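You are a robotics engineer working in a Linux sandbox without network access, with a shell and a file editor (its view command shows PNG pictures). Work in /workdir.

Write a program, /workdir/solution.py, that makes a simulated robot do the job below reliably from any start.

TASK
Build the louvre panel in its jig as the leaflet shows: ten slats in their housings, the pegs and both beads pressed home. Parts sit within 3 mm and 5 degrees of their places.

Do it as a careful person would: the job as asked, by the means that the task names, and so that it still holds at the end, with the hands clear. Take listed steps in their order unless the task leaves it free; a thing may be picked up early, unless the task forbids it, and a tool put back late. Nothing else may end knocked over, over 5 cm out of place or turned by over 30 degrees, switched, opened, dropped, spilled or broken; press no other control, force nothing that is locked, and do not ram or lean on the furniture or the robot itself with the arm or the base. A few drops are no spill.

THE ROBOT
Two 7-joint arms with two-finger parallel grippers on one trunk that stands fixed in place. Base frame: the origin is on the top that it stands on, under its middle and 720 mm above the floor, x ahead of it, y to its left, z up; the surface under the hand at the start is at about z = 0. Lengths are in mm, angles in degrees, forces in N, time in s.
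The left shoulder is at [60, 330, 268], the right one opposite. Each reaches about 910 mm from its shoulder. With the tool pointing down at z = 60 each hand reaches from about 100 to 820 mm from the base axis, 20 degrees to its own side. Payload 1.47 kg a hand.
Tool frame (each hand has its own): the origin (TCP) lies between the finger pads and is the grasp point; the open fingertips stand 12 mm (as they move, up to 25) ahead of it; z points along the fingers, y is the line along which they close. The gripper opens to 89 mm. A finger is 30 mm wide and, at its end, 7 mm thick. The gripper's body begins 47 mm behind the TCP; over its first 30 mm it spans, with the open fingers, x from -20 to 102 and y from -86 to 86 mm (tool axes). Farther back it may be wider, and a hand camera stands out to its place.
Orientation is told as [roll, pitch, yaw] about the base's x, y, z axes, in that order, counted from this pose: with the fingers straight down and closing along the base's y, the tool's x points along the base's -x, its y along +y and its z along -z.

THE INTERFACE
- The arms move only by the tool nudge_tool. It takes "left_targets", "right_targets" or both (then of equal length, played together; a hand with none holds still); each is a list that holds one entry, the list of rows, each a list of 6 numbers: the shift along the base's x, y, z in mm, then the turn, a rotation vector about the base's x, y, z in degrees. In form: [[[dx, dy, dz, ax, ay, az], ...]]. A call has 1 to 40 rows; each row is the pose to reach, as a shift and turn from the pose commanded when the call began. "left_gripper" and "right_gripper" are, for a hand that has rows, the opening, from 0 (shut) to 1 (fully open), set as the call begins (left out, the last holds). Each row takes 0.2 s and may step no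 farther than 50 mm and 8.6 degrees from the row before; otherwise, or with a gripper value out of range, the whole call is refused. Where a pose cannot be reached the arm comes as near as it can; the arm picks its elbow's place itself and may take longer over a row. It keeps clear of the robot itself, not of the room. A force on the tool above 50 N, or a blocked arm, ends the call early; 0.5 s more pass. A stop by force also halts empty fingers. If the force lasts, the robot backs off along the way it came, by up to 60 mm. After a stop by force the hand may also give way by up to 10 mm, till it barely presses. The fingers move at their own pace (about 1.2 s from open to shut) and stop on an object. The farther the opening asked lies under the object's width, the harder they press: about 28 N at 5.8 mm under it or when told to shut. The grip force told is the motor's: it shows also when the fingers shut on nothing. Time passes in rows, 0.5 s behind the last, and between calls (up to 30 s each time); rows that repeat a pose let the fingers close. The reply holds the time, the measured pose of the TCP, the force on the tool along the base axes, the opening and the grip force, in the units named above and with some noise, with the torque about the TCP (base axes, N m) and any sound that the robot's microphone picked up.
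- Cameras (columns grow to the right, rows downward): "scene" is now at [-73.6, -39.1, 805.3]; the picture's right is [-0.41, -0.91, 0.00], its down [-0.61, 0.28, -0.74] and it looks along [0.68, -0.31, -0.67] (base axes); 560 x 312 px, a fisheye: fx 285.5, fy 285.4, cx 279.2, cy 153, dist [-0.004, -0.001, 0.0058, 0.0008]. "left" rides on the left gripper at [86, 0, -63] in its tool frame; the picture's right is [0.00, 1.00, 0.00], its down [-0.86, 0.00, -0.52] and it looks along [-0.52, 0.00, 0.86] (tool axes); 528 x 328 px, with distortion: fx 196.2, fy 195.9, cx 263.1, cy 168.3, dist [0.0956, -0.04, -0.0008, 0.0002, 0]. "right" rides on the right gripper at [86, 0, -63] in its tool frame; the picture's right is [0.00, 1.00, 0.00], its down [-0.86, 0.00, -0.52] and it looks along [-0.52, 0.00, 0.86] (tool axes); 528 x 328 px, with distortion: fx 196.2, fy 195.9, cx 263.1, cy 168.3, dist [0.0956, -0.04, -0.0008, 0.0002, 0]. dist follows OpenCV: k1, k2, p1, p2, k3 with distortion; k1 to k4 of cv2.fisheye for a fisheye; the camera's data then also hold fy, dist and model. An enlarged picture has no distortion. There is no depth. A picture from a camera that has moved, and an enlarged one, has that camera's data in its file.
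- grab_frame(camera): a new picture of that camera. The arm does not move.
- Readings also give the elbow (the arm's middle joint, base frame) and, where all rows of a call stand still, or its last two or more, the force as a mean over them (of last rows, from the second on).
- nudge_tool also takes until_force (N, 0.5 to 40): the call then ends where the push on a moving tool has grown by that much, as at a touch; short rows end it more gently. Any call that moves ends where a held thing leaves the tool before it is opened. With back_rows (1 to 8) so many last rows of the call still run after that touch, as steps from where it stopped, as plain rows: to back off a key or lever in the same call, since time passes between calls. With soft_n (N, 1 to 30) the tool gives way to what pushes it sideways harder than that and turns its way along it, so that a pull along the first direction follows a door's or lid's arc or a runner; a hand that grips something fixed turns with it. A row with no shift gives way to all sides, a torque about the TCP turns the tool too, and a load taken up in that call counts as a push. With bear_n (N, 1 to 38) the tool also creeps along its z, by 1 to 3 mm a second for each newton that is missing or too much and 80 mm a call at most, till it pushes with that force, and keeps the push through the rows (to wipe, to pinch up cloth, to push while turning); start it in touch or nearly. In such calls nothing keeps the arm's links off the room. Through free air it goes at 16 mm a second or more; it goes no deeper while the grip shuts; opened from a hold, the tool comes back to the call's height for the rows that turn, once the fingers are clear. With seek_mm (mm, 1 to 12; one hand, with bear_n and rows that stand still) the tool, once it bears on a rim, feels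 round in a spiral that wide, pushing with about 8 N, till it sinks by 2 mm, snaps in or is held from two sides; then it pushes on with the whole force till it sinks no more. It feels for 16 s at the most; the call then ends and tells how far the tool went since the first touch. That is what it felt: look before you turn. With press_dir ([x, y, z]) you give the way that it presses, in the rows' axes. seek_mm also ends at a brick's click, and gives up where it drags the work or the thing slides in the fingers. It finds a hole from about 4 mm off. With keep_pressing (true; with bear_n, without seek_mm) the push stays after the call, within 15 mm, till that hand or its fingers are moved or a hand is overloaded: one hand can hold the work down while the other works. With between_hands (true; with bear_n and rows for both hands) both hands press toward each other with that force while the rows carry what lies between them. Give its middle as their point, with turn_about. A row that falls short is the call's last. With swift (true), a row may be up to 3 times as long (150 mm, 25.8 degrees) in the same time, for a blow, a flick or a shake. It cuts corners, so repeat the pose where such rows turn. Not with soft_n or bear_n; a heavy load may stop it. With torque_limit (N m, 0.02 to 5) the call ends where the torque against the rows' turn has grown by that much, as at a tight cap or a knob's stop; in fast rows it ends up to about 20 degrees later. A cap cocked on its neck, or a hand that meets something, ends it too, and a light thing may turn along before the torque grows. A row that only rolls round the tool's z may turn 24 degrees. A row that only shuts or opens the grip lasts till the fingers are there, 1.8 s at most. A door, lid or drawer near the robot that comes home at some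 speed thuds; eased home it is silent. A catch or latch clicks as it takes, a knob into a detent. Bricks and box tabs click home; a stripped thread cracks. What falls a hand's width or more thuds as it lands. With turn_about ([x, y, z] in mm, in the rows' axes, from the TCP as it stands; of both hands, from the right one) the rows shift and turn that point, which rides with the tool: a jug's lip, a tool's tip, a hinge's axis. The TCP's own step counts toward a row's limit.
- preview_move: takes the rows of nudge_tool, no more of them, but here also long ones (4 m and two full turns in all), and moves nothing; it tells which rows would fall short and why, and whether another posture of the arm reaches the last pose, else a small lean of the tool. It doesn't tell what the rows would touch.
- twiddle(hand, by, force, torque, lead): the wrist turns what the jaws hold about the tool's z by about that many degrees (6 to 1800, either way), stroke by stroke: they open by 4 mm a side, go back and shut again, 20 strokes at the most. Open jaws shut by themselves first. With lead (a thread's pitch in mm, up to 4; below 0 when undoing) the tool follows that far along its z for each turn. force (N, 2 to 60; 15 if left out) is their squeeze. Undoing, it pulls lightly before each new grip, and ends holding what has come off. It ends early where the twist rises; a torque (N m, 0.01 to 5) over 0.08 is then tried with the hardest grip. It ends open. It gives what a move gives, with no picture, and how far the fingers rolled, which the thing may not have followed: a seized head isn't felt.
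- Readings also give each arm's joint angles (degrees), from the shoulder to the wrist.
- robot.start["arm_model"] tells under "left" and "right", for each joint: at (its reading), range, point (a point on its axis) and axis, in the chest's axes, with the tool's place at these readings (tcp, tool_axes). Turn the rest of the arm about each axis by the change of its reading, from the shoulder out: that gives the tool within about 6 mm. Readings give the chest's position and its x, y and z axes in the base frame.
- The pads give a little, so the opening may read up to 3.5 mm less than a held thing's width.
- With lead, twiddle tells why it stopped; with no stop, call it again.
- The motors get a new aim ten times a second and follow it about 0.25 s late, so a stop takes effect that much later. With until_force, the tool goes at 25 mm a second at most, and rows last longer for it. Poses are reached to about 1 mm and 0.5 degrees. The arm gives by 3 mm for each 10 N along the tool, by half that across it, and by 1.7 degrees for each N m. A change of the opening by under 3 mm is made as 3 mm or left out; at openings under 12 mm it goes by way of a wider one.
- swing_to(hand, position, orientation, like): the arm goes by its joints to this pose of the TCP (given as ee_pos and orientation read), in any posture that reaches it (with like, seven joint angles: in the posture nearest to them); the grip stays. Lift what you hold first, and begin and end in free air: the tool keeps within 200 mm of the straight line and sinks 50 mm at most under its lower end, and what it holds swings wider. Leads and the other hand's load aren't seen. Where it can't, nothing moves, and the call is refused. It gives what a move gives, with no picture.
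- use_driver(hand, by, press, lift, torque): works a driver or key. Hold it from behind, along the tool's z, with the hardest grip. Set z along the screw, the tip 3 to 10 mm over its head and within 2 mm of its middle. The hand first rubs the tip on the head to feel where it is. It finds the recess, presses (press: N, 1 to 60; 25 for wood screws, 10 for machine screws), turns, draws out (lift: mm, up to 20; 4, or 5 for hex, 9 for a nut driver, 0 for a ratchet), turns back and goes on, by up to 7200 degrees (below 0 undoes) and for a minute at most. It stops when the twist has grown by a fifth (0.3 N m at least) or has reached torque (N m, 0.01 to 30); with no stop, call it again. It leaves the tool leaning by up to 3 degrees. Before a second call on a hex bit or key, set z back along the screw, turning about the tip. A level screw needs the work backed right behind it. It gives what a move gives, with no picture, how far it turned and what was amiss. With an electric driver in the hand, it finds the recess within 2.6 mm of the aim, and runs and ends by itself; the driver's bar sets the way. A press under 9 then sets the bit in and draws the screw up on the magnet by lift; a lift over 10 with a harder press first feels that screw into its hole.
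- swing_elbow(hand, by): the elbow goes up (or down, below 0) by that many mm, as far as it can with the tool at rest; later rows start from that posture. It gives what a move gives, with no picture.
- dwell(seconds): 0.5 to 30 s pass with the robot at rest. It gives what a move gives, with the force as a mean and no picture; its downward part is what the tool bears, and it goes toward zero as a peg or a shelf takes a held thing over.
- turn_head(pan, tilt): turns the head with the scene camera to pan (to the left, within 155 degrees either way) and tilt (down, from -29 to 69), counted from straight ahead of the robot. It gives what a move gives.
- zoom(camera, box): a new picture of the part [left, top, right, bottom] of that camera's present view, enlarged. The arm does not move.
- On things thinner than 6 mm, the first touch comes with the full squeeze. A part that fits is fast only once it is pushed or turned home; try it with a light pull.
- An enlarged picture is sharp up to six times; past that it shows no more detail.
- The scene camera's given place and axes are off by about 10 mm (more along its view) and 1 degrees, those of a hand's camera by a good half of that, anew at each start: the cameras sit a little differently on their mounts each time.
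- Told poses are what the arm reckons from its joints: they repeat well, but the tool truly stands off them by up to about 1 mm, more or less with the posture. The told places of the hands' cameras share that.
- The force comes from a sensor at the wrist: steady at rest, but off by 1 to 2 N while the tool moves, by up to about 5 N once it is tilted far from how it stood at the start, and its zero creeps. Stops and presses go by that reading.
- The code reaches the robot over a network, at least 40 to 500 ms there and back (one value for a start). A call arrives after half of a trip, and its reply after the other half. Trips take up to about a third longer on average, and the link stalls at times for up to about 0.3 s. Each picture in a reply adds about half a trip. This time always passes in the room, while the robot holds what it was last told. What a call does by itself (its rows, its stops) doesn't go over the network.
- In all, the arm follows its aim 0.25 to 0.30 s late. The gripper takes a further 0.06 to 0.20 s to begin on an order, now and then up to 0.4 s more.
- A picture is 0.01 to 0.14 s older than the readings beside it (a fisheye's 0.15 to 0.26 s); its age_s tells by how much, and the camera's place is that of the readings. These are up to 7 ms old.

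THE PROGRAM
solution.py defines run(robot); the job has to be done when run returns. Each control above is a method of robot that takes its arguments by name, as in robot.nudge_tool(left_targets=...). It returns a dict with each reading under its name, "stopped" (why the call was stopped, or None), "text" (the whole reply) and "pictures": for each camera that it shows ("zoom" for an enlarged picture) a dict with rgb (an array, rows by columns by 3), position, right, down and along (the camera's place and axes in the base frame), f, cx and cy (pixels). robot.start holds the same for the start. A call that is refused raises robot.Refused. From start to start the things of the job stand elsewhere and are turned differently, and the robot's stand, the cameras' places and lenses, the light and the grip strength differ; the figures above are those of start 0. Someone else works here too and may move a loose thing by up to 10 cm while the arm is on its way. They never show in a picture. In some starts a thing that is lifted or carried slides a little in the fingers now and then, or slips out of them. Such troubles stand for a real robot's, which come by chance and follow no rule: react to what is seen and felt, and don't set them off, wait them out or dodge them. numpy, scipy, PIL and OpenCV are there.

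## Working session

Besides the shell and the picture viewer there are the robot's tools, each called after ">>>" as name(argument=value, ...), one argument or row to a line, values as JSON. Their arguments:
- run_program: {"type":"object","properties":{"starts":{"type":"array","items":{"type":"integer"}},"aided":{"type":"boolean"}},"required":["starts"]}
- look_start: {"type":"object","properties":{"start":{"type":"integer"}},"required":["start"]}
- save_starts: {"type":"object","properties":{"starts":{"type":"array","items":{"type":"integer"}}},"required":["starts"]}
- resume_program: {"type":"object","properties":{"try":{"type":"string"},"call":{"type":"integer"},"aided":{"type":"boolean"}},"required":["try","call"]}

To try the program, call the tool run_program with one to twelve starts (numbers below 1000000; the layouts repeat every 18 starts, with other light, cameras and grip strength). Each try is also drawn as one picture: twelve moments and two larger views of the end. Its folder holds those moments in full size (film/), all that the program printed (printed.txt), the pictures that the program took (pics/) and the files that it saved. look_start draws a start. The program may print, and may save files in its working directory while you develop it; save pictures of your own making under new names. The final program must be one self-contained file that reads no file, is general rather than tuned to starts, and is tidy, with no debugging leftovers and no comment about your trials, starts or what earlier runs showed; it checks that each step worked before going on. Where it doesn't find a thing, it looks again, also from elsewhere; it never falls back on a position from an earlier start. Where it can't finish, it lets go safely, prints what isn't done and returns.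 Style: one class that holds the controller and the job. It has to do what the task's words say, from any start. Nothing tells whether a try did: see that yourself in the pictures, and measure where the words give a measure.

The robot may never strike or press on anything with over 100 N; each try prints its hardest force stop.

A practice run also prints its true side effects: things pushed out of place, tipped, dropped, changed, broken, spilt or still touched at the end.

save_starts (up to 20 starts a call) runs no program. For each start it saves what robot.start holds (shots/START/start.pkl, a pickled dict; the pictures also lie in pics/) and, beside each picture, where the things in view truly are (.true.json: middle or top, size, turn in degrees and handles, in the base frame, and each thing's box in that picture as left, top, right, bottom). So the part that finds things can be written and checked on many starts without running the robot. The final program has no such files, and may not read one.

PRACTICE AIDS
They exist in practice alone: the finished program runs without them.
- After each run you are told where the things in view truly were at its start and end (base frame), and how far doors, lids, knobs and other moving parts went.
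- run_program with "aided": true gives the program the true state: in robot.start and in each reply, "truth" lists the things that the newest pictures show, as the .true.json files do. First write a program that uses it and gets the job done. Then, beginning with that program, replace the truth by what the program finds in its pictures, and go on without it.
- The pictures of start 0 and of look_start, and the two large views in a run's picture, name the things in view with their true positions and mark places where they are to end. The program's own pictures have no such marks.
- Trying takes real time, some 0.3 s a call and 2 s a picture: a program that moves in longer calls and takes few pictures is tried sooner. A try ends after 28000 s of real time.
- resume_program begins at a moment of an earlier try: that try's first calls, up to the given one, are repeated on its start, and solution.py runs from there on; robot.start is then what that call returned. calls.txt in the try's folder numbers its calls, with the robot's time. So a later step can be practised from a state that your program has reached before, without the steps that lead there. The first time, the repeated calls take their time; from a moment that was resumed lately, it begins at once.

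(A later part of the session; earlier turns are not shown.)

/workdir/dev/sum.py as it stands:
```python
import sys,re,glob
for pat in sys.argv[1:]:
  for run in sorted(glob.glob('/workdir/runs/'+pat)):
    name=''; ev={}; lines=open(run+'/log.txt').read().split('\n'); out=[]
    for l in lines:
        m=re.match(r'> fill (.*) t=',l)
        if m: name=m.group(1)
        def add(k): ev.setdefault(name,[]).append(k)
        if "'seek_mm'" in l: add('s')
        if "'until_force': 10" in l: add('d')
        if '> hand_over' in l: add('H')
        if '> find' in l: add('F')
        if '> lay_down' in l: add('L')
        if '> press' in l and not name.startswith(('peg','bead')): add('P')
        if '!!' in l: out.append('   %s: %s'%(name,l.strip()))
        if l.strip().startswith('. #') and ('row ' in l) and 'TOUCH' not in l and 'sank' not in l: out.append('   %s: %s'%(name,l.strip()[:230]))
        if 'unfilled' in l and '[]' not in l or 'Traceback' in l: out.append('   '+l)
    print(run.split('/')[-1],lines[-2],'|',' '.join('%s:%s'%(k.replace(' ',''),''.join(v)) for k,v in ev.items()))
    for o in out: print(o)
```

>>> run_program(
  starts=[21,24,25,31,32,27,20,26],
  aided=true,
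)

```text
start 21: the program ran to its end; ended at 1503 s after 825 calls; force stops 0; side effects: none; picture: runs/031_start21/film.png
truly, at the start (base frame, mm): closing stile middle [660.0, -127.0, 32.0], turned 90.0 degrees; louvre rail middle [431.0, -583.0, 32.0], turned -74.0 degrees; louvre rail middle [388.0, -481.0, 32.0], turned 92.0 degrees; louvre slat middle [607.0, 118.0, 33.0], turned 90.0 degrees; louvre slat middle [607.0, 165.0, 33.0], turned 90.0 degrees; louvre slat middle [607.0, 212.0, 33.0], turned 90.0 degrees; louvre slat middle [607.0, 259.0, 33.0], turned 90.0 degrees; louvre slat middle [607.0, 306.0, 33.0], turned 90.0 degrees; louvre slat middle [437.0, 118.0, 33.0], turned 90.0 degrees; louvre slat middle [437.0, 165.0, 33.0], turned 90.0 degrees; louvre slat middle [437.0, 212.0, 33.0], turned 90.0 degrees; louvre slat middle [437.0, 259.0, 33.0], turned 90.0 degrees; louvre slat middle [437.0, 306.0, 33.0], turned 90.0 degrees; cover bead middle [522.0, -417.0, 26.0], turned -180.0 degrees; oak peg middle [637.0, -567.0, 39.0], turned 90.0 degrees; oak peg middle [637.0, -531.0, 39.0], turned 90.0 degrees
truly, at the end (base frame, mm): closing stile middle [579.0, -126.0, 32.0], turned 90.0 degrees; louvre rail middle [497.0, -296.0, 32.0], turned -90.0 degrees; louvre rail middle [497.0, 43.0, 32.0], turned 90.0 degrees; louvre slat middle [498.0, -30.0, 32.0], turned 90.0 degrees; louvre slat middle [497.0, -86.0, 32.0], turned 90.0 degrees; louvre slat middle [497.0, -142.0, 32.0], turned 90.0 degrees; louvre slat middle [497.0, -198.0, 32.0], turned 90.0 degrees; louvre slat middle [554.0, 93.0, 26.0], turned 96.0 degrees; louvre slat middle [496.0, -2.0, 32.0], turned 90.0 degrees; louvre slat middle [497.0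, -58.0, 32.0], turned 90.0 degrees; louvre slat middle [497.0, -114.0, 32.0], turned 90.0 degrees; louvre slat middle [496.0, -170.0, 32.0], turned 90.0 degrees; louvre slat middle [497.0, -226.0, 32.0], turned 90.0 degrees; cover bead middle [522.0, -417.0, 26.0], turned -180.0 degrees; oak peg middle [415.0, -296.0, 39.0], turned 103.0 degrees; oak peg middle [579.0, -296.0, 39.0], turned 103.0 degrees
slat 5: the slat slipped out of the fingers
slat 6: the slat slipped out of the fingers
slat 6: the slat slipped out of the fingers
slat 10: the slat slipped out of the fingers
slat 10: no slat can be taken
slat 10: no slat can be taken
slat 10: no slat can be taken
slat 10: no slat can be taken
slat 10: no slat can be taken
slat 10: no slat can be taken
slat 10: no slat can be taken
slat 10: no slat can be taken
Not done: slat 10, bead 1, bead 2

start 24: the program ran to its end; ended at 936 s after 531 calls; force stops 0; side effects: none; picture: runs/031_start24/film.png
truly, at the start (base frame, mm): closing stile middle [660.0, -127.0, 32.0], turned 90.0 degrees; louvre rail middle [389.0, -555.0, 32.0], turned -97.0 degrees; louvre rail middle [467.0, -480.0, 32.0], turned 90.0 degrees; louvre slat middle [607.0, 118.0, 33.0], turned 90.0 degrees; louvre slat middle [607.0, 165.0, 33.0], turned 90.0 degrees; louvre slat middle [607.0, 212.0, 33.0], turned 90.0 degrees; louvre slat middle [607.0, 259.0, 33.0], turned 90.0 degrees; louvre slat middle [607.0, 306.0, 33.0], turned 90.0 degrees; louvre slat middle [437.0, 118.0, 33.0], turned 90.0 degrees; louvre slat middle [437.0, 165.0, 33.0], turned 90.0 degrees; louvre slat middle [437.0, 212.0, 33.0], turned 90.0 degrees; louvre slat middle [437.0, 259.0, 33.0], turned 90.0 degrees; louvre slat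 middle [437.0, 306.0, 33.0], turned 90.0 degrees; cover bead middle [522.0, -417.0, 26.0], turned -180.0 degrees; oak peg middle [637.0, -567.0, 39.0], turned 90.0 degrees; oak peg middle [637.0, -531.0, 39.0], turned 90.0 degrees
truly, at the end (base frame, mm): closing stile middle [579.0, -127.0, 32.0], turned 90.0 degrees; louvre rail middle [497.0, -297.0, 32.0], turned -90.0 degrees; louvre rail middle [497.0, 43.0, 32.0], turned 90.0 degrees; louvre slat middle [497.0, -31.0, 32.0], turned 90.0 degrees; louvre slat middle [497.0, -87.0, 32.0], turned 90.0 degrees; louvre slat middle [497.0, -143.0, 32.0], turned 90.0 degrees; louvre slat middle [497.0, -199.0, 32.0], turned 90.0 degrees; louvre slat middle [497.0, -255.0, 32.0], turned 90.0 degrees; louvre slat middle [497.0, -3.0, 32.0], turned 90.0 degrees; louvre slat middle [497.0, -59.0, 32.0], turned 90.0 degrees; louvre slat middle [496.0, -115.0, 32.0], turned 90.0 degrees; louvre slat middle [497.0, -171.0, 32.0], turned 90.0 degrees; louvre slat middle [497.0, -227.0, 32.0], turned 90.0 degrees; cover bead middle [420.0, -127.0, 50.0], turned -90.0 degrees; oak peg middle [415.0, -297.0, 39.0], turned 123.0 degrees; oak peg middle [579.0, -297.0, 39.0], turned 126.0 degrees
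bead 2: it does not go in
The panel is built.

start 25: the program ran to its end; ended at 1175 s after 668 calls; force stops 0; side effects: none; picture: runs/031_start25/film.png
truly, at the start (base frame, mm): closing stile middle [660.0, -127.0, 32.0], turned 90.0 degrees; louvre rail middle [395.0, -562.0, 32.0], turned -86.0 degrees; louvre rail middle [467.0, -480.0, 32.0], turned 90.0 degrees; louvre slat middle [607.0, 118.0, 33.0], turned 90.0 degrees; louvre slat middle [607.0, 165.0, 33.0], turned 90.0 degrees; louvre slat middle [607.0, 212.0, 33.0], turned 90.0 degrees; louvre slat middle [607.0, 259.0, 33.0], turned 90.0 degrees; louvre slat middle [607.0, 306.0, 33.0], turned 90.0 degrees; louvre slat middle [437.0, 118.0, 33.0], turned 90.0 degrees; louvre slat middle [437.0, 165.0, 33.0], turned 90.0 degrees; louvre slat middle [437.0, 212.0, 33.0], turned 90.0 degrees; louvre slat middle [437.0, 259.0, 33.0], turned 90.0 degrees; louvre slat middle [437.0, 306.0, 33.0], turned 90.0 degrees; cover bead middle [522.0, -417.0, 26.0], turned -180.0 degrees; oak peg middle [637.0, -567.0, 39.0], turned 90.0 degrees; oak peg middle [637.0, -531.0, 39.0], turned 90.0 degrees
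truly, at the end (base frame, mm): closing stile middle [579.0, -127.0, 32.0], turned 90.0 degrees; louvre rail middle [497.0, -296.0, 32.0], turned -90.0 degrees; louvre rail middle [497.0, 43.0, 32.0], turned 90.0 degrees; louvre slat middle [496.0, -30.0, 32.0], turned 90.0 degrees; louvre slat middle [497.0, -86.0, 32.0], turned 90.0 degrees; louvre slat middle [496.0, -142.0, 32.0], turned 90.0 degrees; louvre slat middle [496.0, -198.0, 32.0], turned 90.0 degrees; louvre slat middle [496.0, -254.0, 32.0], turned 90.0 degrees; louvre slat middle [496.0, -2.0, 32.0], turned 90.0 degrees; louvre slat middle [497.0, -58.0, 32.0], turned 90.0 degrees; louvre slat middle [496.0, -114.0, 32.0], turned 90.0 degrees; louvre slat middle [497.0, -170.0, 32.0], turned 90.0 degrees; louvre slat middle [497.0, -226.0, 32.0], turned -90.0 degrees; cover bead middle [420.0, -127.0, 50.0], turned -90.0 degrees; oak peg middle [415.0, -297.0, 39.0], turned 103.0 degrees; oak peg middle [579.0, -297.0, 39.0], turned 98.0 degrees
slat 3: the slat slipped out of the fingers
slat 3: the slat slipped out of the fingers
slat 6: the slat slipped out of the fingers
slat 8: the slat slipped out of the fingers
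slat 9: the slat slipped out of the fingers
The panel is built.

start 31: the program ran to its end; ended at 1074 s after 635 calls; force stops 0; side effects: none; picture: runs/031_start31/film.png
truly, at the start (base frame, mm): closing stile middle [660.0, -127.0, 32.0], turned 90.0 degrees; louvre rail middle [426.0, -580.0, 32.0], turned 69.0 degrees; louvre rail middle [467.0, -480.0, 32.0], turned 90.0 degrees; louvre slat middle [607.0, 118.0, 33.0], turned 90.0 degrees; louvre slat middle [607.0, 165.0, 33.0], turned 90.0 degrees; louvre slat middle [607.0, 212.0, 33.0], turned 90.0 degrees; louvre slat middle [607.0, 259.0, 33.0], turned 90.0 degrees; louvre slat middle [607.0, 306.0, 33.0], turned 90.0 degrees; louvre slat middle [437.0, 118.0, 33.0], turned 90.0 degrees; louvre slat middle [437.0, 165.0, 33.0], turned 90.0 degrees; louvre slat middle [437.0, 212.0, 33.0], turned 90.0 degrees; louvre slat middle [437.0, 259.0, 33.0], turned 90.0 degrees; louvre slat middle [437.0, 306.0, 33.0], turned 90.0 degrees; cover bead middle [522.0, -417.0, 26.0], turned -180.0 degrees; oak peg middle [637.0, -567.0, 39.0], turned 90.0 degrees; oak peg middle [637.0, -531.0, 39.0], turned 90.0 degrees
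truly, at the end (base frame, mm): closing stile middle [579.0, -127.0, 32.0], turned 90.0 degrees; louvre rail middle [497.0, -297.0, 32.0], turned 90.0 degrees; louvre rail middle [497.0, 43.0, 32.0], turned 90.0 degrees; louvre slat middle [496.0, -31.0, 32.0], turned 90.0 degrees; louvre slat middle [497.0, -87.0, 32.0], turned 90.0 degrees; louvre slat middle [496.0, -143.0, 32.0], turned 90.0 degrees; louvre slat middle [496.0, -199.0, 32.0], turned 90.0 degrees; louvre slat middle [496.0, -255.0, 32.0], turned 90.0 degrees; louvre slat middle [496.0, -3.0, 32.0], turned 90.0 degrees; louvre slat middle [497.0, -59.0, 32.0], turned 90.0 degrees; louvre slat middle [496.0, -115.0, 32.0], turned 90.0 degrees; louvre slat middle [496.0, -171.0, 32.0], turned 90.0 degrees; louvre slat middle [497.0, -227.0, 32.0], turned 90.0 degrees; cover bead middle [420.0, -127.0, 50.0], turned -90.0 degrees; oak peg middle [415.0, -297.0, 39.0], turned 99.0 degrees; oak peg middle [579.0, -297.0, 39.0], turned 101.0 degrees
rail 2: the rail does not sit in the fingers as it should
rail 2: the rail slipped out of the fingers
slat 4: the slat slipped out of the fingers
slat 10: the slat slipped out of the fingers
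The panel is built.

start 32: the program ran to its end; ended at 1019 s after 594 calls; force stops 0; side effects: none; picture: runs/031_start32/film.png
truly, at the start (base frame, mm): closing stile middle [660.0, -177.0, 32.0], turned 90.0 degrees; louvre rail middle [467.0, -602.0, 32.0], turned 90.0 degrees; louvre rail middle [446.0, -535.0, 32.0], turned 81.0 degrees; louvre slat middle [607.0, 68.0, 33.0], turned 90.0 degrees; louvre slat middle [607.0, 115.0, 33.0], turned 90.0 degrees; louvre slat middle [607.0, 162.0, 33.0], turned 90.0 degrees; louvre slat middle [607.0, 209.0, 33.0], turned 90.0 degrees; louvre slat middle [607.0, 256.0, 33.0], turned 90.0 degrees; louvre slat middle [437.0, 68.0, 33.0], turned 90.0 degrees; louvre slat middle [437.0, 115.0, 33.0], turned 90.0 degrees; louvre slat middle [437.0, 162.0, 33.0], turned 90.0 degrees; louvre slat middle [437.0, 209.0, 33.0], turned 90.0 degrees; louvre slat middle [437.0, 256.0, 33.0], turned 90.0 degrees; cover bead middle [522.0, -467.0, 26.0], turned -180.0 degrees; oak peg middle [637.0, -617.0, 39.0], turned 90.0 degrees; oak peg middle [637.0, -581.0, 39.0], turned 90.0 degrees
truly, at the end (base frame, mm): closing stile middle [579.0, -177.0, 32.0], turned 90.0 degrees; louvre rail middle [497.0, -347.0, 32.0], turned 90.0 degrees; louvre rail middle [497.0, -7.0, 32.0], turned 90.0 degrees; louvre slat middle [497.0, -81.0, 32.0], turned 90.0 degrees; louvre slat middle [497.0, -137.0, 32.0], turned 90.0 degrees; louvre slat middle [497.0, -193.0, 32.0], turned 90.0 degrees; louvre slat middle [497.0, -249.0, 32.0], turned 90.0 degrees; louvre slat middle [496.0, -277.0, 32.0], turned 90.0 degrees; louvre slat middle [496.0, -53.0, 32.0], turned 90.0 degrees; louvre slat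 middle [497.0, -109.0, 32.0], turned 90.0 degrees; louvre slat middle [497.0, -165.0, 32.0], turned 90.0 degrees; louvre slat middle [497.0, -221.0, 32.0], turned 90.0 degrees; louvre slat middle [497.0, -305.0, 32.0], turned 90.0 degrees; cover bead middle [420.0, -177.0, 50.0], turned -90.0 degrees; oak peg middle [415.0, -347.0, 39.0], turned 127.0 degrees; oak peg middle [579.0, -347.0, 39.0], turned 132.0 degrees
slat 8: the slat slipped out of the fingers
slat 8: the slat slipped out of the fingers
The panel is built.

start 27: the program ran to its end; ended at 973 s after 520 calls; force stops 0; side effects: none; picture: runs/031_start27/film.png
truly, at the start (base frame, mm): closing stile middle [660.0, -127.0, 32.0], turned 90.0 degrees; louvre rail middle [445.0, -559.0, 32.0], turned 92.0 degrees; louvre rail middle [467.0, -480.0, 32.0], turned 90.0 degrees; louvre slat middle [607.0, 118.0, 33.0], turned 90.0 degrees; louvre slat middle [607.0, 165.0, 33.0], turned 90.0 degrees; louvre slat middle [607.0, 212.0, 33.0], turned 90.0 degrees; louvre slat middle [607.0, 259.0, 33.0], turned 90.0 degrees; louvre slat middle [607.0, 306.0, 33.0], turned 90.0 degrees; louvre slat middle [437.0, 118.0, 33.0], turned 90.0 degrees; louvre slat middle [437.0, 165.0, 33.0], turned 90.0 degrees; louvre slat middle [437.0, 212.0, 33.0], turned 90.0 degrees; louvre slat middle [437.0, 259.0, 33.0], turned 90.0 degrees; louvre slat middle [437.0, 306.0, 33.0], turned 90.0 degrees; cover bead middle [522.0, -417.0, 26.0], turned -180.0 degrees; oak peg middle [637.0, -567.0, 39.0], turned 90.0 degrees; oak peg middle [637.0, -531.0, 39.0], turned 90.0 degrees
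truly, at the end (base frame, mm): closing stile middle [579.0, -127.0, 32.0], turned 90.0 degrees; louvre rail middle [497.0, -297.0, 32.0], turned 90.0 degrees; louvre rail middle [497.0, 43.0, 32.0], turned 90.0 degrees; louvre slat middle [497.0, -31.0, 32.0], turned 90.0 degrees; louvre slat middle [497.0, -87.0, 32.0], turned 90.0 degrees; louvre slat middle [497.0, -143.0, 32.0], turned 90.0 degrees; louvre slat middle [497.0, -199.0, 32.0], turned 90.0 degrees; louvre slat middle [496.0, -255.0, 32.0], turned 90.0 degrees; louvre slat middle [497.0, -3.0, 32.0], turned 90.0 degrees; louvre slat middle [497.0, -59.0, 32.0], turned 90.0 degrees; louvre slat middle [497.0, -115.0, 32.0], turned 90.0 degrees; louvre slat middle [497.0, -171.0, 32.0], turned 90.0 degrees; louvre slat middle [497.0, -227.0, 32.0], turned 90.0 degrees; cover bead middle [420.0, -127.0, 50.0], turned -90.0 degrees; oak peg middle [415.0, -297.0, 39.0], turned 106.0 degrees; oak peg middle [579.0, -297.0, 39.0], turned 104.0 degrees
The panel is built.

start 20: the program ran to its end; ended at 1062 s after 516 calls; force stops 0; side effects: none; picture: runs/031_start20/film.png
truly, at the start (base frame, mm): closing stile middle [660.0, -127.0, 32.0], turned 90.0 degrees; louvre rail middle [392.0, -573.0, 32.0], turned -104.0 degrees; louvre rail middle [467.0, -480.0, 32.0], turned 90.0 degrees; louvre slat middle [607.0, 118.0, 33.0], turned 90.0 degrees; louvre slat middle [607.0, 165.0, 33.0], turned 90.0 degrees; louvre slat middle [607.0, 212.0, 33.0], turned 90.0 degrees; louvre slat middle [607.0, 259.0, 33.0], turned 90.0 degrees; louvre slat middle [607.0, 306.0, 33.0], turned 90.0 degrees; louvre slat middle [437.0, 118.0, 33.0], turned 90.0 degrees; louvre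 slat middle [437.0, 165.0, 33.0], turned 90.0 degrees; louvre slat middle [437.0, 212.0, 33.0], turned 90.0 degrees; louvre slat middle [437.0, 259.0, 33.0], turned 90.0 degrees; louvre slat middle [437.0, 306.0, 33.0], turned 90.0 degrees; cover bead middle [522.0, -417.0, 26.0], turned -180.0 degrees; oak peg middle [637.0, -567.0, 39.0], turned 90.0 degrees; oak peg middle [637.0, -531.0, 39.0], turned 90.0 degrees
truly, at the end (base frame, mm): closing stile middle [579.0, -126.0, 32.0], turned 90.0 degrees; louvre rail middle [497.0, -296.0, 32.0], turned -90.0 degrees; louvre rail middle [497.0, 44.0, 32.0], turned 90.0 degrees; louvre slat middle [497.0, -30.0, 32.0], turned 90.0 degrees; louvre slat middle [497.0, -86.0, 32.0], turned 90.0 degrees; louvre slat middle [497.0, -142.0, 32.0], turned 90.0 degrees; louvre slat middle [497.0, -198.0, 32.0], turned 90.0 degrees; louvre slat middle [497.0, -254.0, 32.0], turned 90.0 degrees; louvre slat middle [497.0, -2.0, 32.0], turned 90.0 degrees; louvre slat middle [497.0, -58.0, 32.0], turned 90.0 degrees; louvre slat middle [497.0, -114.0, 32.0], turned 90.0 degrees; louvre slat middle [497.0, -170.0, 32.0], turned 90.0 degrees; louvre slat middle [497.0, -226.0, 32.0], turned 90.0 degrees; cover bead middle [420.0, -126.0, 50.0], turned -90.0 degrees; oak peg middle [415.0, -296.0, 39.0], turned 95.0 degrees; oak peg middle [579.0, -296.0, 39.0], turned 95.0 degrees
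The panel is built.

start 26: the program ran to its end; ended at 1071 s after 579 calls; force stops 0; side effects: none; picture: runs/031_start26/film.png
truly, at the start (base frame, mm): closing stile middle [660.0, -127.0, 32.0], turned 90.0 degrees; louvre rail middle [416.0, -563.0, 32.0], turned -83.0 degrees; louvre rail middle [467.0, -480.0, 32.0], turned 90.0 degrees; louvre slat middle [607.0, 118.0, 33.0], turned 90.0 degrees; louvre slat middle [607.0, 165.0, 33.0], turned 90.0 degrees; louvre slat middle [607.0, 212.0, 33.0], turned 90.0 degrees; louvre slat middle [607.0, 259.0, 33.0], turned 90.0 degrees; louvre slat middle [607.0, 306.0, 33.0], turned 90.0 degrees; louvre slat middle [437.0, 118.0, 33.0], turned 90.0 degrees; louvre slat middle [437.0, 165.0, 33.0], turned 90.0 degrees; louvre slat middle [437.0, 212.0, 33.0], turned 90.0 degrees; louvre slat middle [437.0, 259.0, 33.0], turned 90.0 degrees; louvre slat middle [437.0, 306.0, 33.0], turned 90.0 degrees; cover bead middle [437.0, -417.0, 26.0], turned 175.0 degrees; oak peg middle [637.0, -567.0, 39.0], turned 90.0 degrees; oak peg middle [637.0, -531.0, 39.0], turned 90.0 degrees
truly, at the end (base frame, mm): closing stile middle [579.0, -126.0, 32.0], turned 90.0 degrees; louvre rail middle [497.0, -296.0, 32.0], turned -90.0 degrees; louvre rail middle [497.0, 43.0, 32.0], turned 90.0 degrees; louvre slat middle [497.0, -30.0, 32.0], turned 90.0 degrees; louvre slat middle [497.0, -86.0, 32.0], turned 90.0 degrees; louvre slat middle [497.0, -142.0, 32.0], turned 90.0 degrees; louvre slat middle [496.0, -198.0, 32.0], turned 90.0 degrees; louvre slat middle [496.0, -254.0, 32.0], turned 90.0 degrees; louvre slat middle [496.0, -2.0, 32.0], turned 90.0 degrees; louvre slat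 middle [497.0, -58.0, 32.0], turned 90.0 degrees; louvre slat middle [497.0, -114.0, 32.0], turned 90.0 degrees; louvre slat middle [497.0, -170.0, 32.0], turned 90.0 degrees; louvre slat middle [497.0, -226.0, 32.0], turned 90.0 degrees; cover bead middle [420.0, -126.0, 50.0], turned -90.0 degrees; oak peg middle [415.0, -296.0, 39.0], turned 90.0 degrees; oak peg middle [579.0, -296.0, 39.0], turned 95.0 degrees
rail 2: the rail is not where it was
The panel is built.
```

```bash
cd /workdir && python3 dev/sum.py '031*' | cut -c1-250 | grep -v "no slat can"; grep -n -A75 '> fill slat 10' runs/031_start21/log.txt | cut -c1-220 | head -80
```

```text
031_start20 END t=1062 calls 516 cpu 55 | peg1:s peg2:s peg3:s peg4:s bead1:s bead2:s
031_start21 END t=1503 calls 825 cpu 133 | rail1:ddd rail2:d peg1:s peg2:s peg3:s peg4:s slat1:HH slat5:F slat6:FFH slat10:FFFFFFFF
   slat 5: . #380 l  [446.0, 170.9, 134.5] F [-0.4, 0.2, 0.7] T [-0.03, -0.07, -0.01] w 0.0 J [23, -4, -4, 138, 9, 43, 13] row 4 (left hand): the held thing left the tool; the commanded pose is
   slat 5: !! insert the slat slipped out of the fingers
   slat 6: . #422 l  [588.1, 163.6, 133.7] F [-0.4, 0.7, 0.3] T [-0.09, -0.05, -0.01] w 0.0 J [29, 21, -15, 107, 16, 52, 4] row 4 (left hand): the held thing left the tool; the commanded pose is
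   slat 6: !! insert the slat slipped out of the fingers
   slat 6: !! insert the slat slipped out of the fingers
   slat 10: . #573 l  [526.6, 38.3, 133.9] F [-0.8, 0.8, 0.5] T [-0.07, -0.11, 0.0] w 0.0 J [35, 16, -10, 116, 38, 43, -1] row 15 (left hand): the held thing left the tool; the commanded pose i
   slat 10: !! insert the slat slipped out of the fingers
031_start24 END t=936 calls 531 cpu 55 | rail2:d peg1:s peg2:s peg3:s peg4:s bead2:ss
   bead 2: !! insert it does not go in
031_start25 END t=1175 calls 668 cpu 101 | peg1:s peg2:s peg3:s peg4:s slat3:FFH slat6:F slat8:F slat9:FH bead1:s
   slat 3: . #301 l  [437.1, 165.5, 114.2] F [0.4, 0.1, 0.2] T [-0.03, 0.06, 0.01] w 0.0 J [19, -1, 4, 139, 0, 42, 25] row 6 (left hand): the held thing left the tool; the commanded pose is
   slat 3: !! pick the slat slipped out of the fingers
   slat 3: . #330 l {'until_force': 5} [496.2, -5.2, 82.7] F [0.3, 0.4, 0.8] T [0.01, -0.02, 0.01] w 0.0 J [17, 22, 12, 123, 73, 36, -34] row 8 (left hand): the held thing left the tool; the commanded pose is
   slat 3: !! insert the slat slipped out of the fingers
   slat 6: . #430 l  [607.0, 214.0, 113.4] F [0.6, 0.4, 0.0] T [-0.08, 0.09, 0.01] w 0.0 J [35, 26, -26, 104, 14, 52, 4] row 6 (left hand): the held thing left the tool; the commanded pose is
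   slat 6: !! pick the slat slipped out of the fingers
   slat 8: . #495 l  [607.3, 260.2, 112.9] F [0.4, 0.8, -0.1] T [-0.12, 0.06, 0.01] w 0.0 J [20, 24, -15, 106, 8, 51, 3] row 6 (left hand): the held thing left the tool; the commanded pose is
   slat 8: !! pick the slat slipped out of the fingers
   slat 9: . #537 l  [464.8, 90.4, 134.1] F [0.5, 0.1, 1.0] T [0.02, 0.04, -0.02] w 0.0 J [41, 3, -16, 133, 32, 40, 1] row 13 (left hand): the held thing left the tool; the commanded pose i
   slat 9: !! insert the slat slipped out of the fingers
031_start26 END t=1071 calls 579 cpu 73 | closingstile:s rail2:F peg1:s peg2:s peg3:s peg4:s bead1:F
   rail 2: !! pick the rail is not where it was
031_start27 END t=973 calls 520 cpu 48 | peg1:s peg2:s peg3:s peg4:s bead1:s bead2:s
031_start31 END t=1074 calls 635 cpu 76 | closingstile:s rail2:Fd peg1:s peg2:s peg3:s peg4:s slat4:F slat9:ddddd slat10:FH bead1:s bead2:s
   rail 2: !! pick the rail does not sit in the fingers as it should
   rail 2: . #109 r  [425.0, -579.5, 105.4] F [0.1, 0.4, 0.4] T [-0.06, 0.01, 0.0] w 0.0 J [-11, 6, -24, 132, 4, 42, -16] row 1 (right hand): the held thing left the tool; the commanded pose i
   rail 2: !! insert the rail slipped out of the fingers
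   slat 4: . #340 l  [607.0, 165.3, 117.3] F [-0.5, -0.5, -0.5] T [0.1, -0.08, 0.0] w 0.0 J [33, 27, -19, 101, 11, 54, 9] row 6 (left hand): the held thing left the tool; the commanded pose is
   slat 4: !! pick the slat slipped out of the fingers
   slat 10: . #514 l  [561.3, 194.6, 134.4] F [-0.7, -0.2, -0.9] T [0.03, -0.11, 0.01] w 0.0 J [27, 15, -16, 115, 19, 50, -1] row 7 (left hand): the held thing left the tool; the commanded pose is
   slat 10: !! insert the slat slipped out of the fingers
031_start32 END t=1019 calls 594 cpu 74 | rail2:d peg1:s peg2:s peg3:s peg4:s slat8:FFH bead2:s
   slat 8: . #401 l  [607.6, 208.5, 115.8] F [-0.6, -0.3, -0.3] T [0.04, -0.09, -0.02] w 0.0 J [28, 25, -17, 104, 9, 52, 7] row 6 (left hand): the held thing left the tool; the commanded pose is
   slat 8: !! pick the slat slipped out of the fingers
   slat 8: . #431 l  [586.9, 140.6, 133.4] F [-0.2, -0.2, -0.3] T [0.01, -0.04, -0.01] w 0.0 J [30, 22, -14, 106, 16, 52, 8] row 5 (left hand): the held thing left the tool; the commanded pose is
   slat 8: !! insert the slat slipped out of the fingers
401:> fill slat 10 t=999
402- > pick left grip [-20.    0.   34.1   0.    0.  180. ] w6 o24 of slat@[607.7 306.2  32.8  -0.    0.1   0.2] t=999
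403-  refit 0.85 last 0.85 slat@[607.2 305.9  32.8   0.    0.1   0. ] err [ 0.2 -0.1 -0.2] yaw 90.0 tilt 0 #566
404-  refit 0.88 last 0.85 slat@[607.2 306.   33.    0.1   0.2  -0. ] err [0.2 0.  0. ] yaw 90.0 tilt 0 #568
405-  . #570 l {'until_force': 4} [586.6, 306.1, 67.1] F [-0.8, 0.5, 0.2] T [-0.05, -0.11, -0.04] w 24.1 J [27, 26, -26, 114, 15, 43, -8]  
406-  . #571 l  [587.6, 306.1, 67.4] F [-0.4, 0.7, 0.2] T [-0.08, -0.08, -0.02] w 6.1 J [27, 26, -26, 114, 15, 43, -8]  
407- > insert slat 10 t=1014
408-  . #573 l  [526.6, 38.3, 133.9] F [-0.8, 0.8, 0.5] T [-0.07, -0.11, 0.0] w 0.0 J [35, 16, -10, 116, 38, 43, -1] row 15 (left hand): the held thing left the tool; the commanded pose i 
409-  !! insert the slat slipped out of the fingers
410- > find slat@None t=1017
411-  search 0.69 slat@[ 554.1   93.    27.3    4.4  -85.3 -152.4] err [ 0.1 -0.   1.3] yaw 96.0 tilt 58 1.8s
412-  refit 0.68 last 0.70 slat@[ 554.3   92.9   26.3    4.2  -85.3 -152.2] err [ 0.3 -0.1  0.3] yaw 96.0 tilt 58 #585
413- plan slat@[ 554.3   92.9   26.3    4.2  -85.3 -152.2] 0.2s
414- > find slat@None t=1043
415-  search 0.77 slat@[ 497.5 -186.6   38.1  -40.8   -1.4    1.1] err [ 0.5 11.4  6.1] yaw 90.0 tilt 46 1.6s
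416-  refit 0.27 last 0.08 slat@[ 497.8 -192.4   29.5  -40.8   -1.1   -0.2] err [ 0.8  5.6 -2.5] yaw 90.0 tilt 46 #602
417-  search 0.66 slat@[ 498.6 -213.1   40.4  -42.3   -2.     0.2] err [ 1.6 12.9  8.4] yaw 90.0 tilt 46 1.5s
418-  refit 0.15 last 0.11 slat@[ 495.1 -215.8   40.3  -41.4  -11.2    1.2] err [-1.9 10.2  8.3] yaw 90.0 tilt 46 #611
419-  search 0.57 slat@[ 554.    94.1   25.3    4.6  -98.8 -143.9] err [ 0.   1.1 -0.7] yaw 96.0 tilt 58 1.4s
420-  refit 0.50 last 0.47 slat@[ 554.    94.2   25.4    4.8 -100.6 -142.8] err [ 0.   1.2 -0.6] yaw 96.0 tilt 58 #619
421- plan slat@[ 554.    94.2   25.4    4.8 -100.6 -142.8] 0.2s
422- > find slat@None t=1108
423-  search 0.80 slat@[ 497.7 -186.7   38.   -41.1   -0.7    0.4] err [ 0.7 11.3  6. ] yaw 90.0 tilt 46 1.6s
424-  refit 0.21 last 0.08 slat@[ 495.4 -191.4   32.   -40.5    3.2   -0.4] err [-1.6  6.6  0. ] yaw 90.0 tilt 46 #636
425-  search 0.63 slat@[ 498.  -160.2   39.1  -45.4   -0.5    0.8] err [2.  9.8 7.1] yaw 90.0 tilt 46 1.5s
426-  refit 0.24 last 0.09 slat@[ 489.1 -161.8   37.2  -44.3    0.6   -0.2] err [-6.9  8.2  5.2] yaw 90.0 tilt 46 #645
427-  search 0.58 slat@[ 553.9   94.2   25.3    5.1 -100.7 -142.9] err [-0.1  1.2 -0.7] yaw 96.0 tilt 58 1.6s
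428-  refit 0.51 last 0.49 slat@[ 553.9   94.4   25.1    4.7 -100.8 -142.7] err [-0.1  1.4 -0.9] yaw 96.0 tilt 58 #652
429- plan slat@[ 553.9   94.4   25.1    4.7 -100.8 -142.7] 0.2s
430- > find slat@None t=1173
431-  search 0.79 slat@[ 497.4 -186.8   38.1  -40.9   -0.6    0.3] err [ 0.4 11.2  6.1] yaw 90.0 tilt 46 1.6s
432-  refit 0.23 last 0.08 slat@[ 497.5 -192.7   29.2  -40.7    0.2   -0. ] err [ 0.5  5.3 -2.8] yaw 90.0 tilt 46 #669
433-  search 0.68 slat@[554.1  92.8  26.5 121.3   6.5   3.4] err [ 0.1 -0.2  0.5] yaw 96.0 tilt 58 1.6s
434-  refit 0.67 last 0.67 slat@[554.1  92.8  26.6 121.4   6.5   3.6] err [ 0.1 -0.2  0.6] yaw 96.0 tilt 58 #677
435- plan slat@[554.1  92.8  26.6 121.4   6.5   3.6] 0.2s
436- > find slat@None t=1222
437-  search 0.78 slat@[ 498.2 -186.7   37.9  -40.8   -0.4    0.4] err [ 1.2 11.3  5.9] yaw 90.0 tilt 46 1.7s
438-  refit 0.35 last 0.09 slat@[ 498.2 -192.5   29.3  -40.6    0.2   -0.1] err [ 1.2  5.5 -2.7] yaw 90.0 tilt 46 #694
439-  search 0.65 slat@[ 497.9 -163.    37.1  -45.2   -3.8    2.8] err [1.9 7.  5.1] yaw 90.0 tilt 46 1.7s
440-  refit 0.34 last 0.30 slat@[ 498.  -167.4   32.4  -45.2   -1.2    3.1] err [2.  2.6 0.4] yaw 90.0 tilt 46 #703
441-  search 0.58 slat@[554.   94.1  25.4 111.    6.3   3.8] err [-0.   1.1 -0.6] yaw 96.0 tilt 58 1.7s
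442-  refit 0.51 last 0.52 slat@[554.2  94.3  25.4 110.    6.    3.7] err [ 0.2  1.3 -0.6] yaw 96.0 tilt 58 #711
443- plan slat@[554.2  94.3  25.4 110.    6.    3.7] 0.2s
444- > find slat@None t=1287
445-  search 0.78 slat@[ 497.5 -186.9   38.2  -40.7   -0.9    0.5] err [ 0.5 11.1  6.2] yaw 90.0 tilt 46 1.6s
446-  refit 0.33 last 0.08 slat@[ 497.6 -192.6   29.5  -40.8    0.3   -0.1] err [ 0.6  5.4 -2.5] yaw 90.0 tilt 46 #728
447-  search 0.78 slat@[ 497.1 -215.3   38.6  -44.8   -0.7    0.5] err [ 0.1 10.7  6.6] yaw 90.0 tilt 46 1.5s
448-  refit 0.22 last 0.09 slat@[ 495.9 -219.4   34.1  -44.2    3.5   -0.5] err [-1.1  6.6  2.1] yaw 90.0 tilt 46 #737
449-  search 0.59 slat@[ 497.3 -160.9   39.   -45.5   -0.6    0.8] err [1.3 9.1 7. ] yaw 90.0 tilt 46 1.6s
450-  refit 0.33 last 0.09 slat@[ 497.3 -165.7   30.2  -45.7    0.2   -0.1] err [ 1.3  4.3 -1.8] yaw 90.0 tilt 46 #746
451-  > take_stock t=1351
452-   search 0.59 slat@[ 554.1   93.6   26.5    4.8  -90.9 -150.2] err [0.1 0.6 0.5] yaw 96.0 tilt 58 4.0s
453-   refit 0.67 last 0.70 slat@[ 554.2   92.9   26.4    4.3  -85.8 -152. ] err [ 0.2 -0.1  0.4] yaw 96.0 tilt 58 #773
454-  stock missing [] 4.8s
455- plan slat@[ 554.2   92.9   26.4    4.3  -85.8 -152. ] 0.2s
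456- > find slat@None t=1398
457-  search 0.79 slat@[ 498.2 -186.    38.4  -40.7   -0.3    0.3] err [ 1.2 12.   6.4] yaw 90.0 tilt 46 2.0s
458-  refit 0.34 last 0.08 slat@[ 498.1 -192.5   29.2  -40.8    0.2   -0.1] err [ 1.1  5.5 -2.8] yaw 90.0 tilt 46 #790
459-  search 0.68 slat@[554.1  93.   26.7 121.3   6.5   3.5] err [ 0.1 -0.   0.7] yaw 96.0 tilt 58 1.9s
460-  refit 0.68 last 0.70 slat@[554.1  92.9  26.3 121.4   6.6   3.3] err [ 0.1 -0.1  0.3] yaw 96.0 tilt 58 #798
461- plan slat@[554.1  92.9  26.3 121.4   6.6   3.3] 0.2s
462- > find slat@None t=1447
463-  search 0.77 slat@[ 497.7 -186.5   38.3  -40.8   -1.4    1. ] err [ 0.7 11.5  6.3] yaw 90.0 tilt 46 1.8s
464-  refit 0.28 last 0.08 slat@[ 497.8 -192.6   29.3  -40.6   -0.3   -0.2] err [ 0.8  5.4 -2.7] yaw 90.0 tilt 46 #815
465-  search 0.67 slat@[554.2  93.   26.7 121.5   6.5   3.4] err [ 0.2 -0.   0.7] yaw 96.0 tilt 58 1.8s
466-  refit 0.66 last 0.68 slat@[554.1  92.8  26.5 121.3   6.5   3.4] err [ 0.1 -0.2  0.5] yaw 96.0 tilt 58 #823
467- plan slat@[554.1  92.8  26.5 121.3   6.5   3.4] 0.2s
468-END t=1503 calls 825 cpu 133
```

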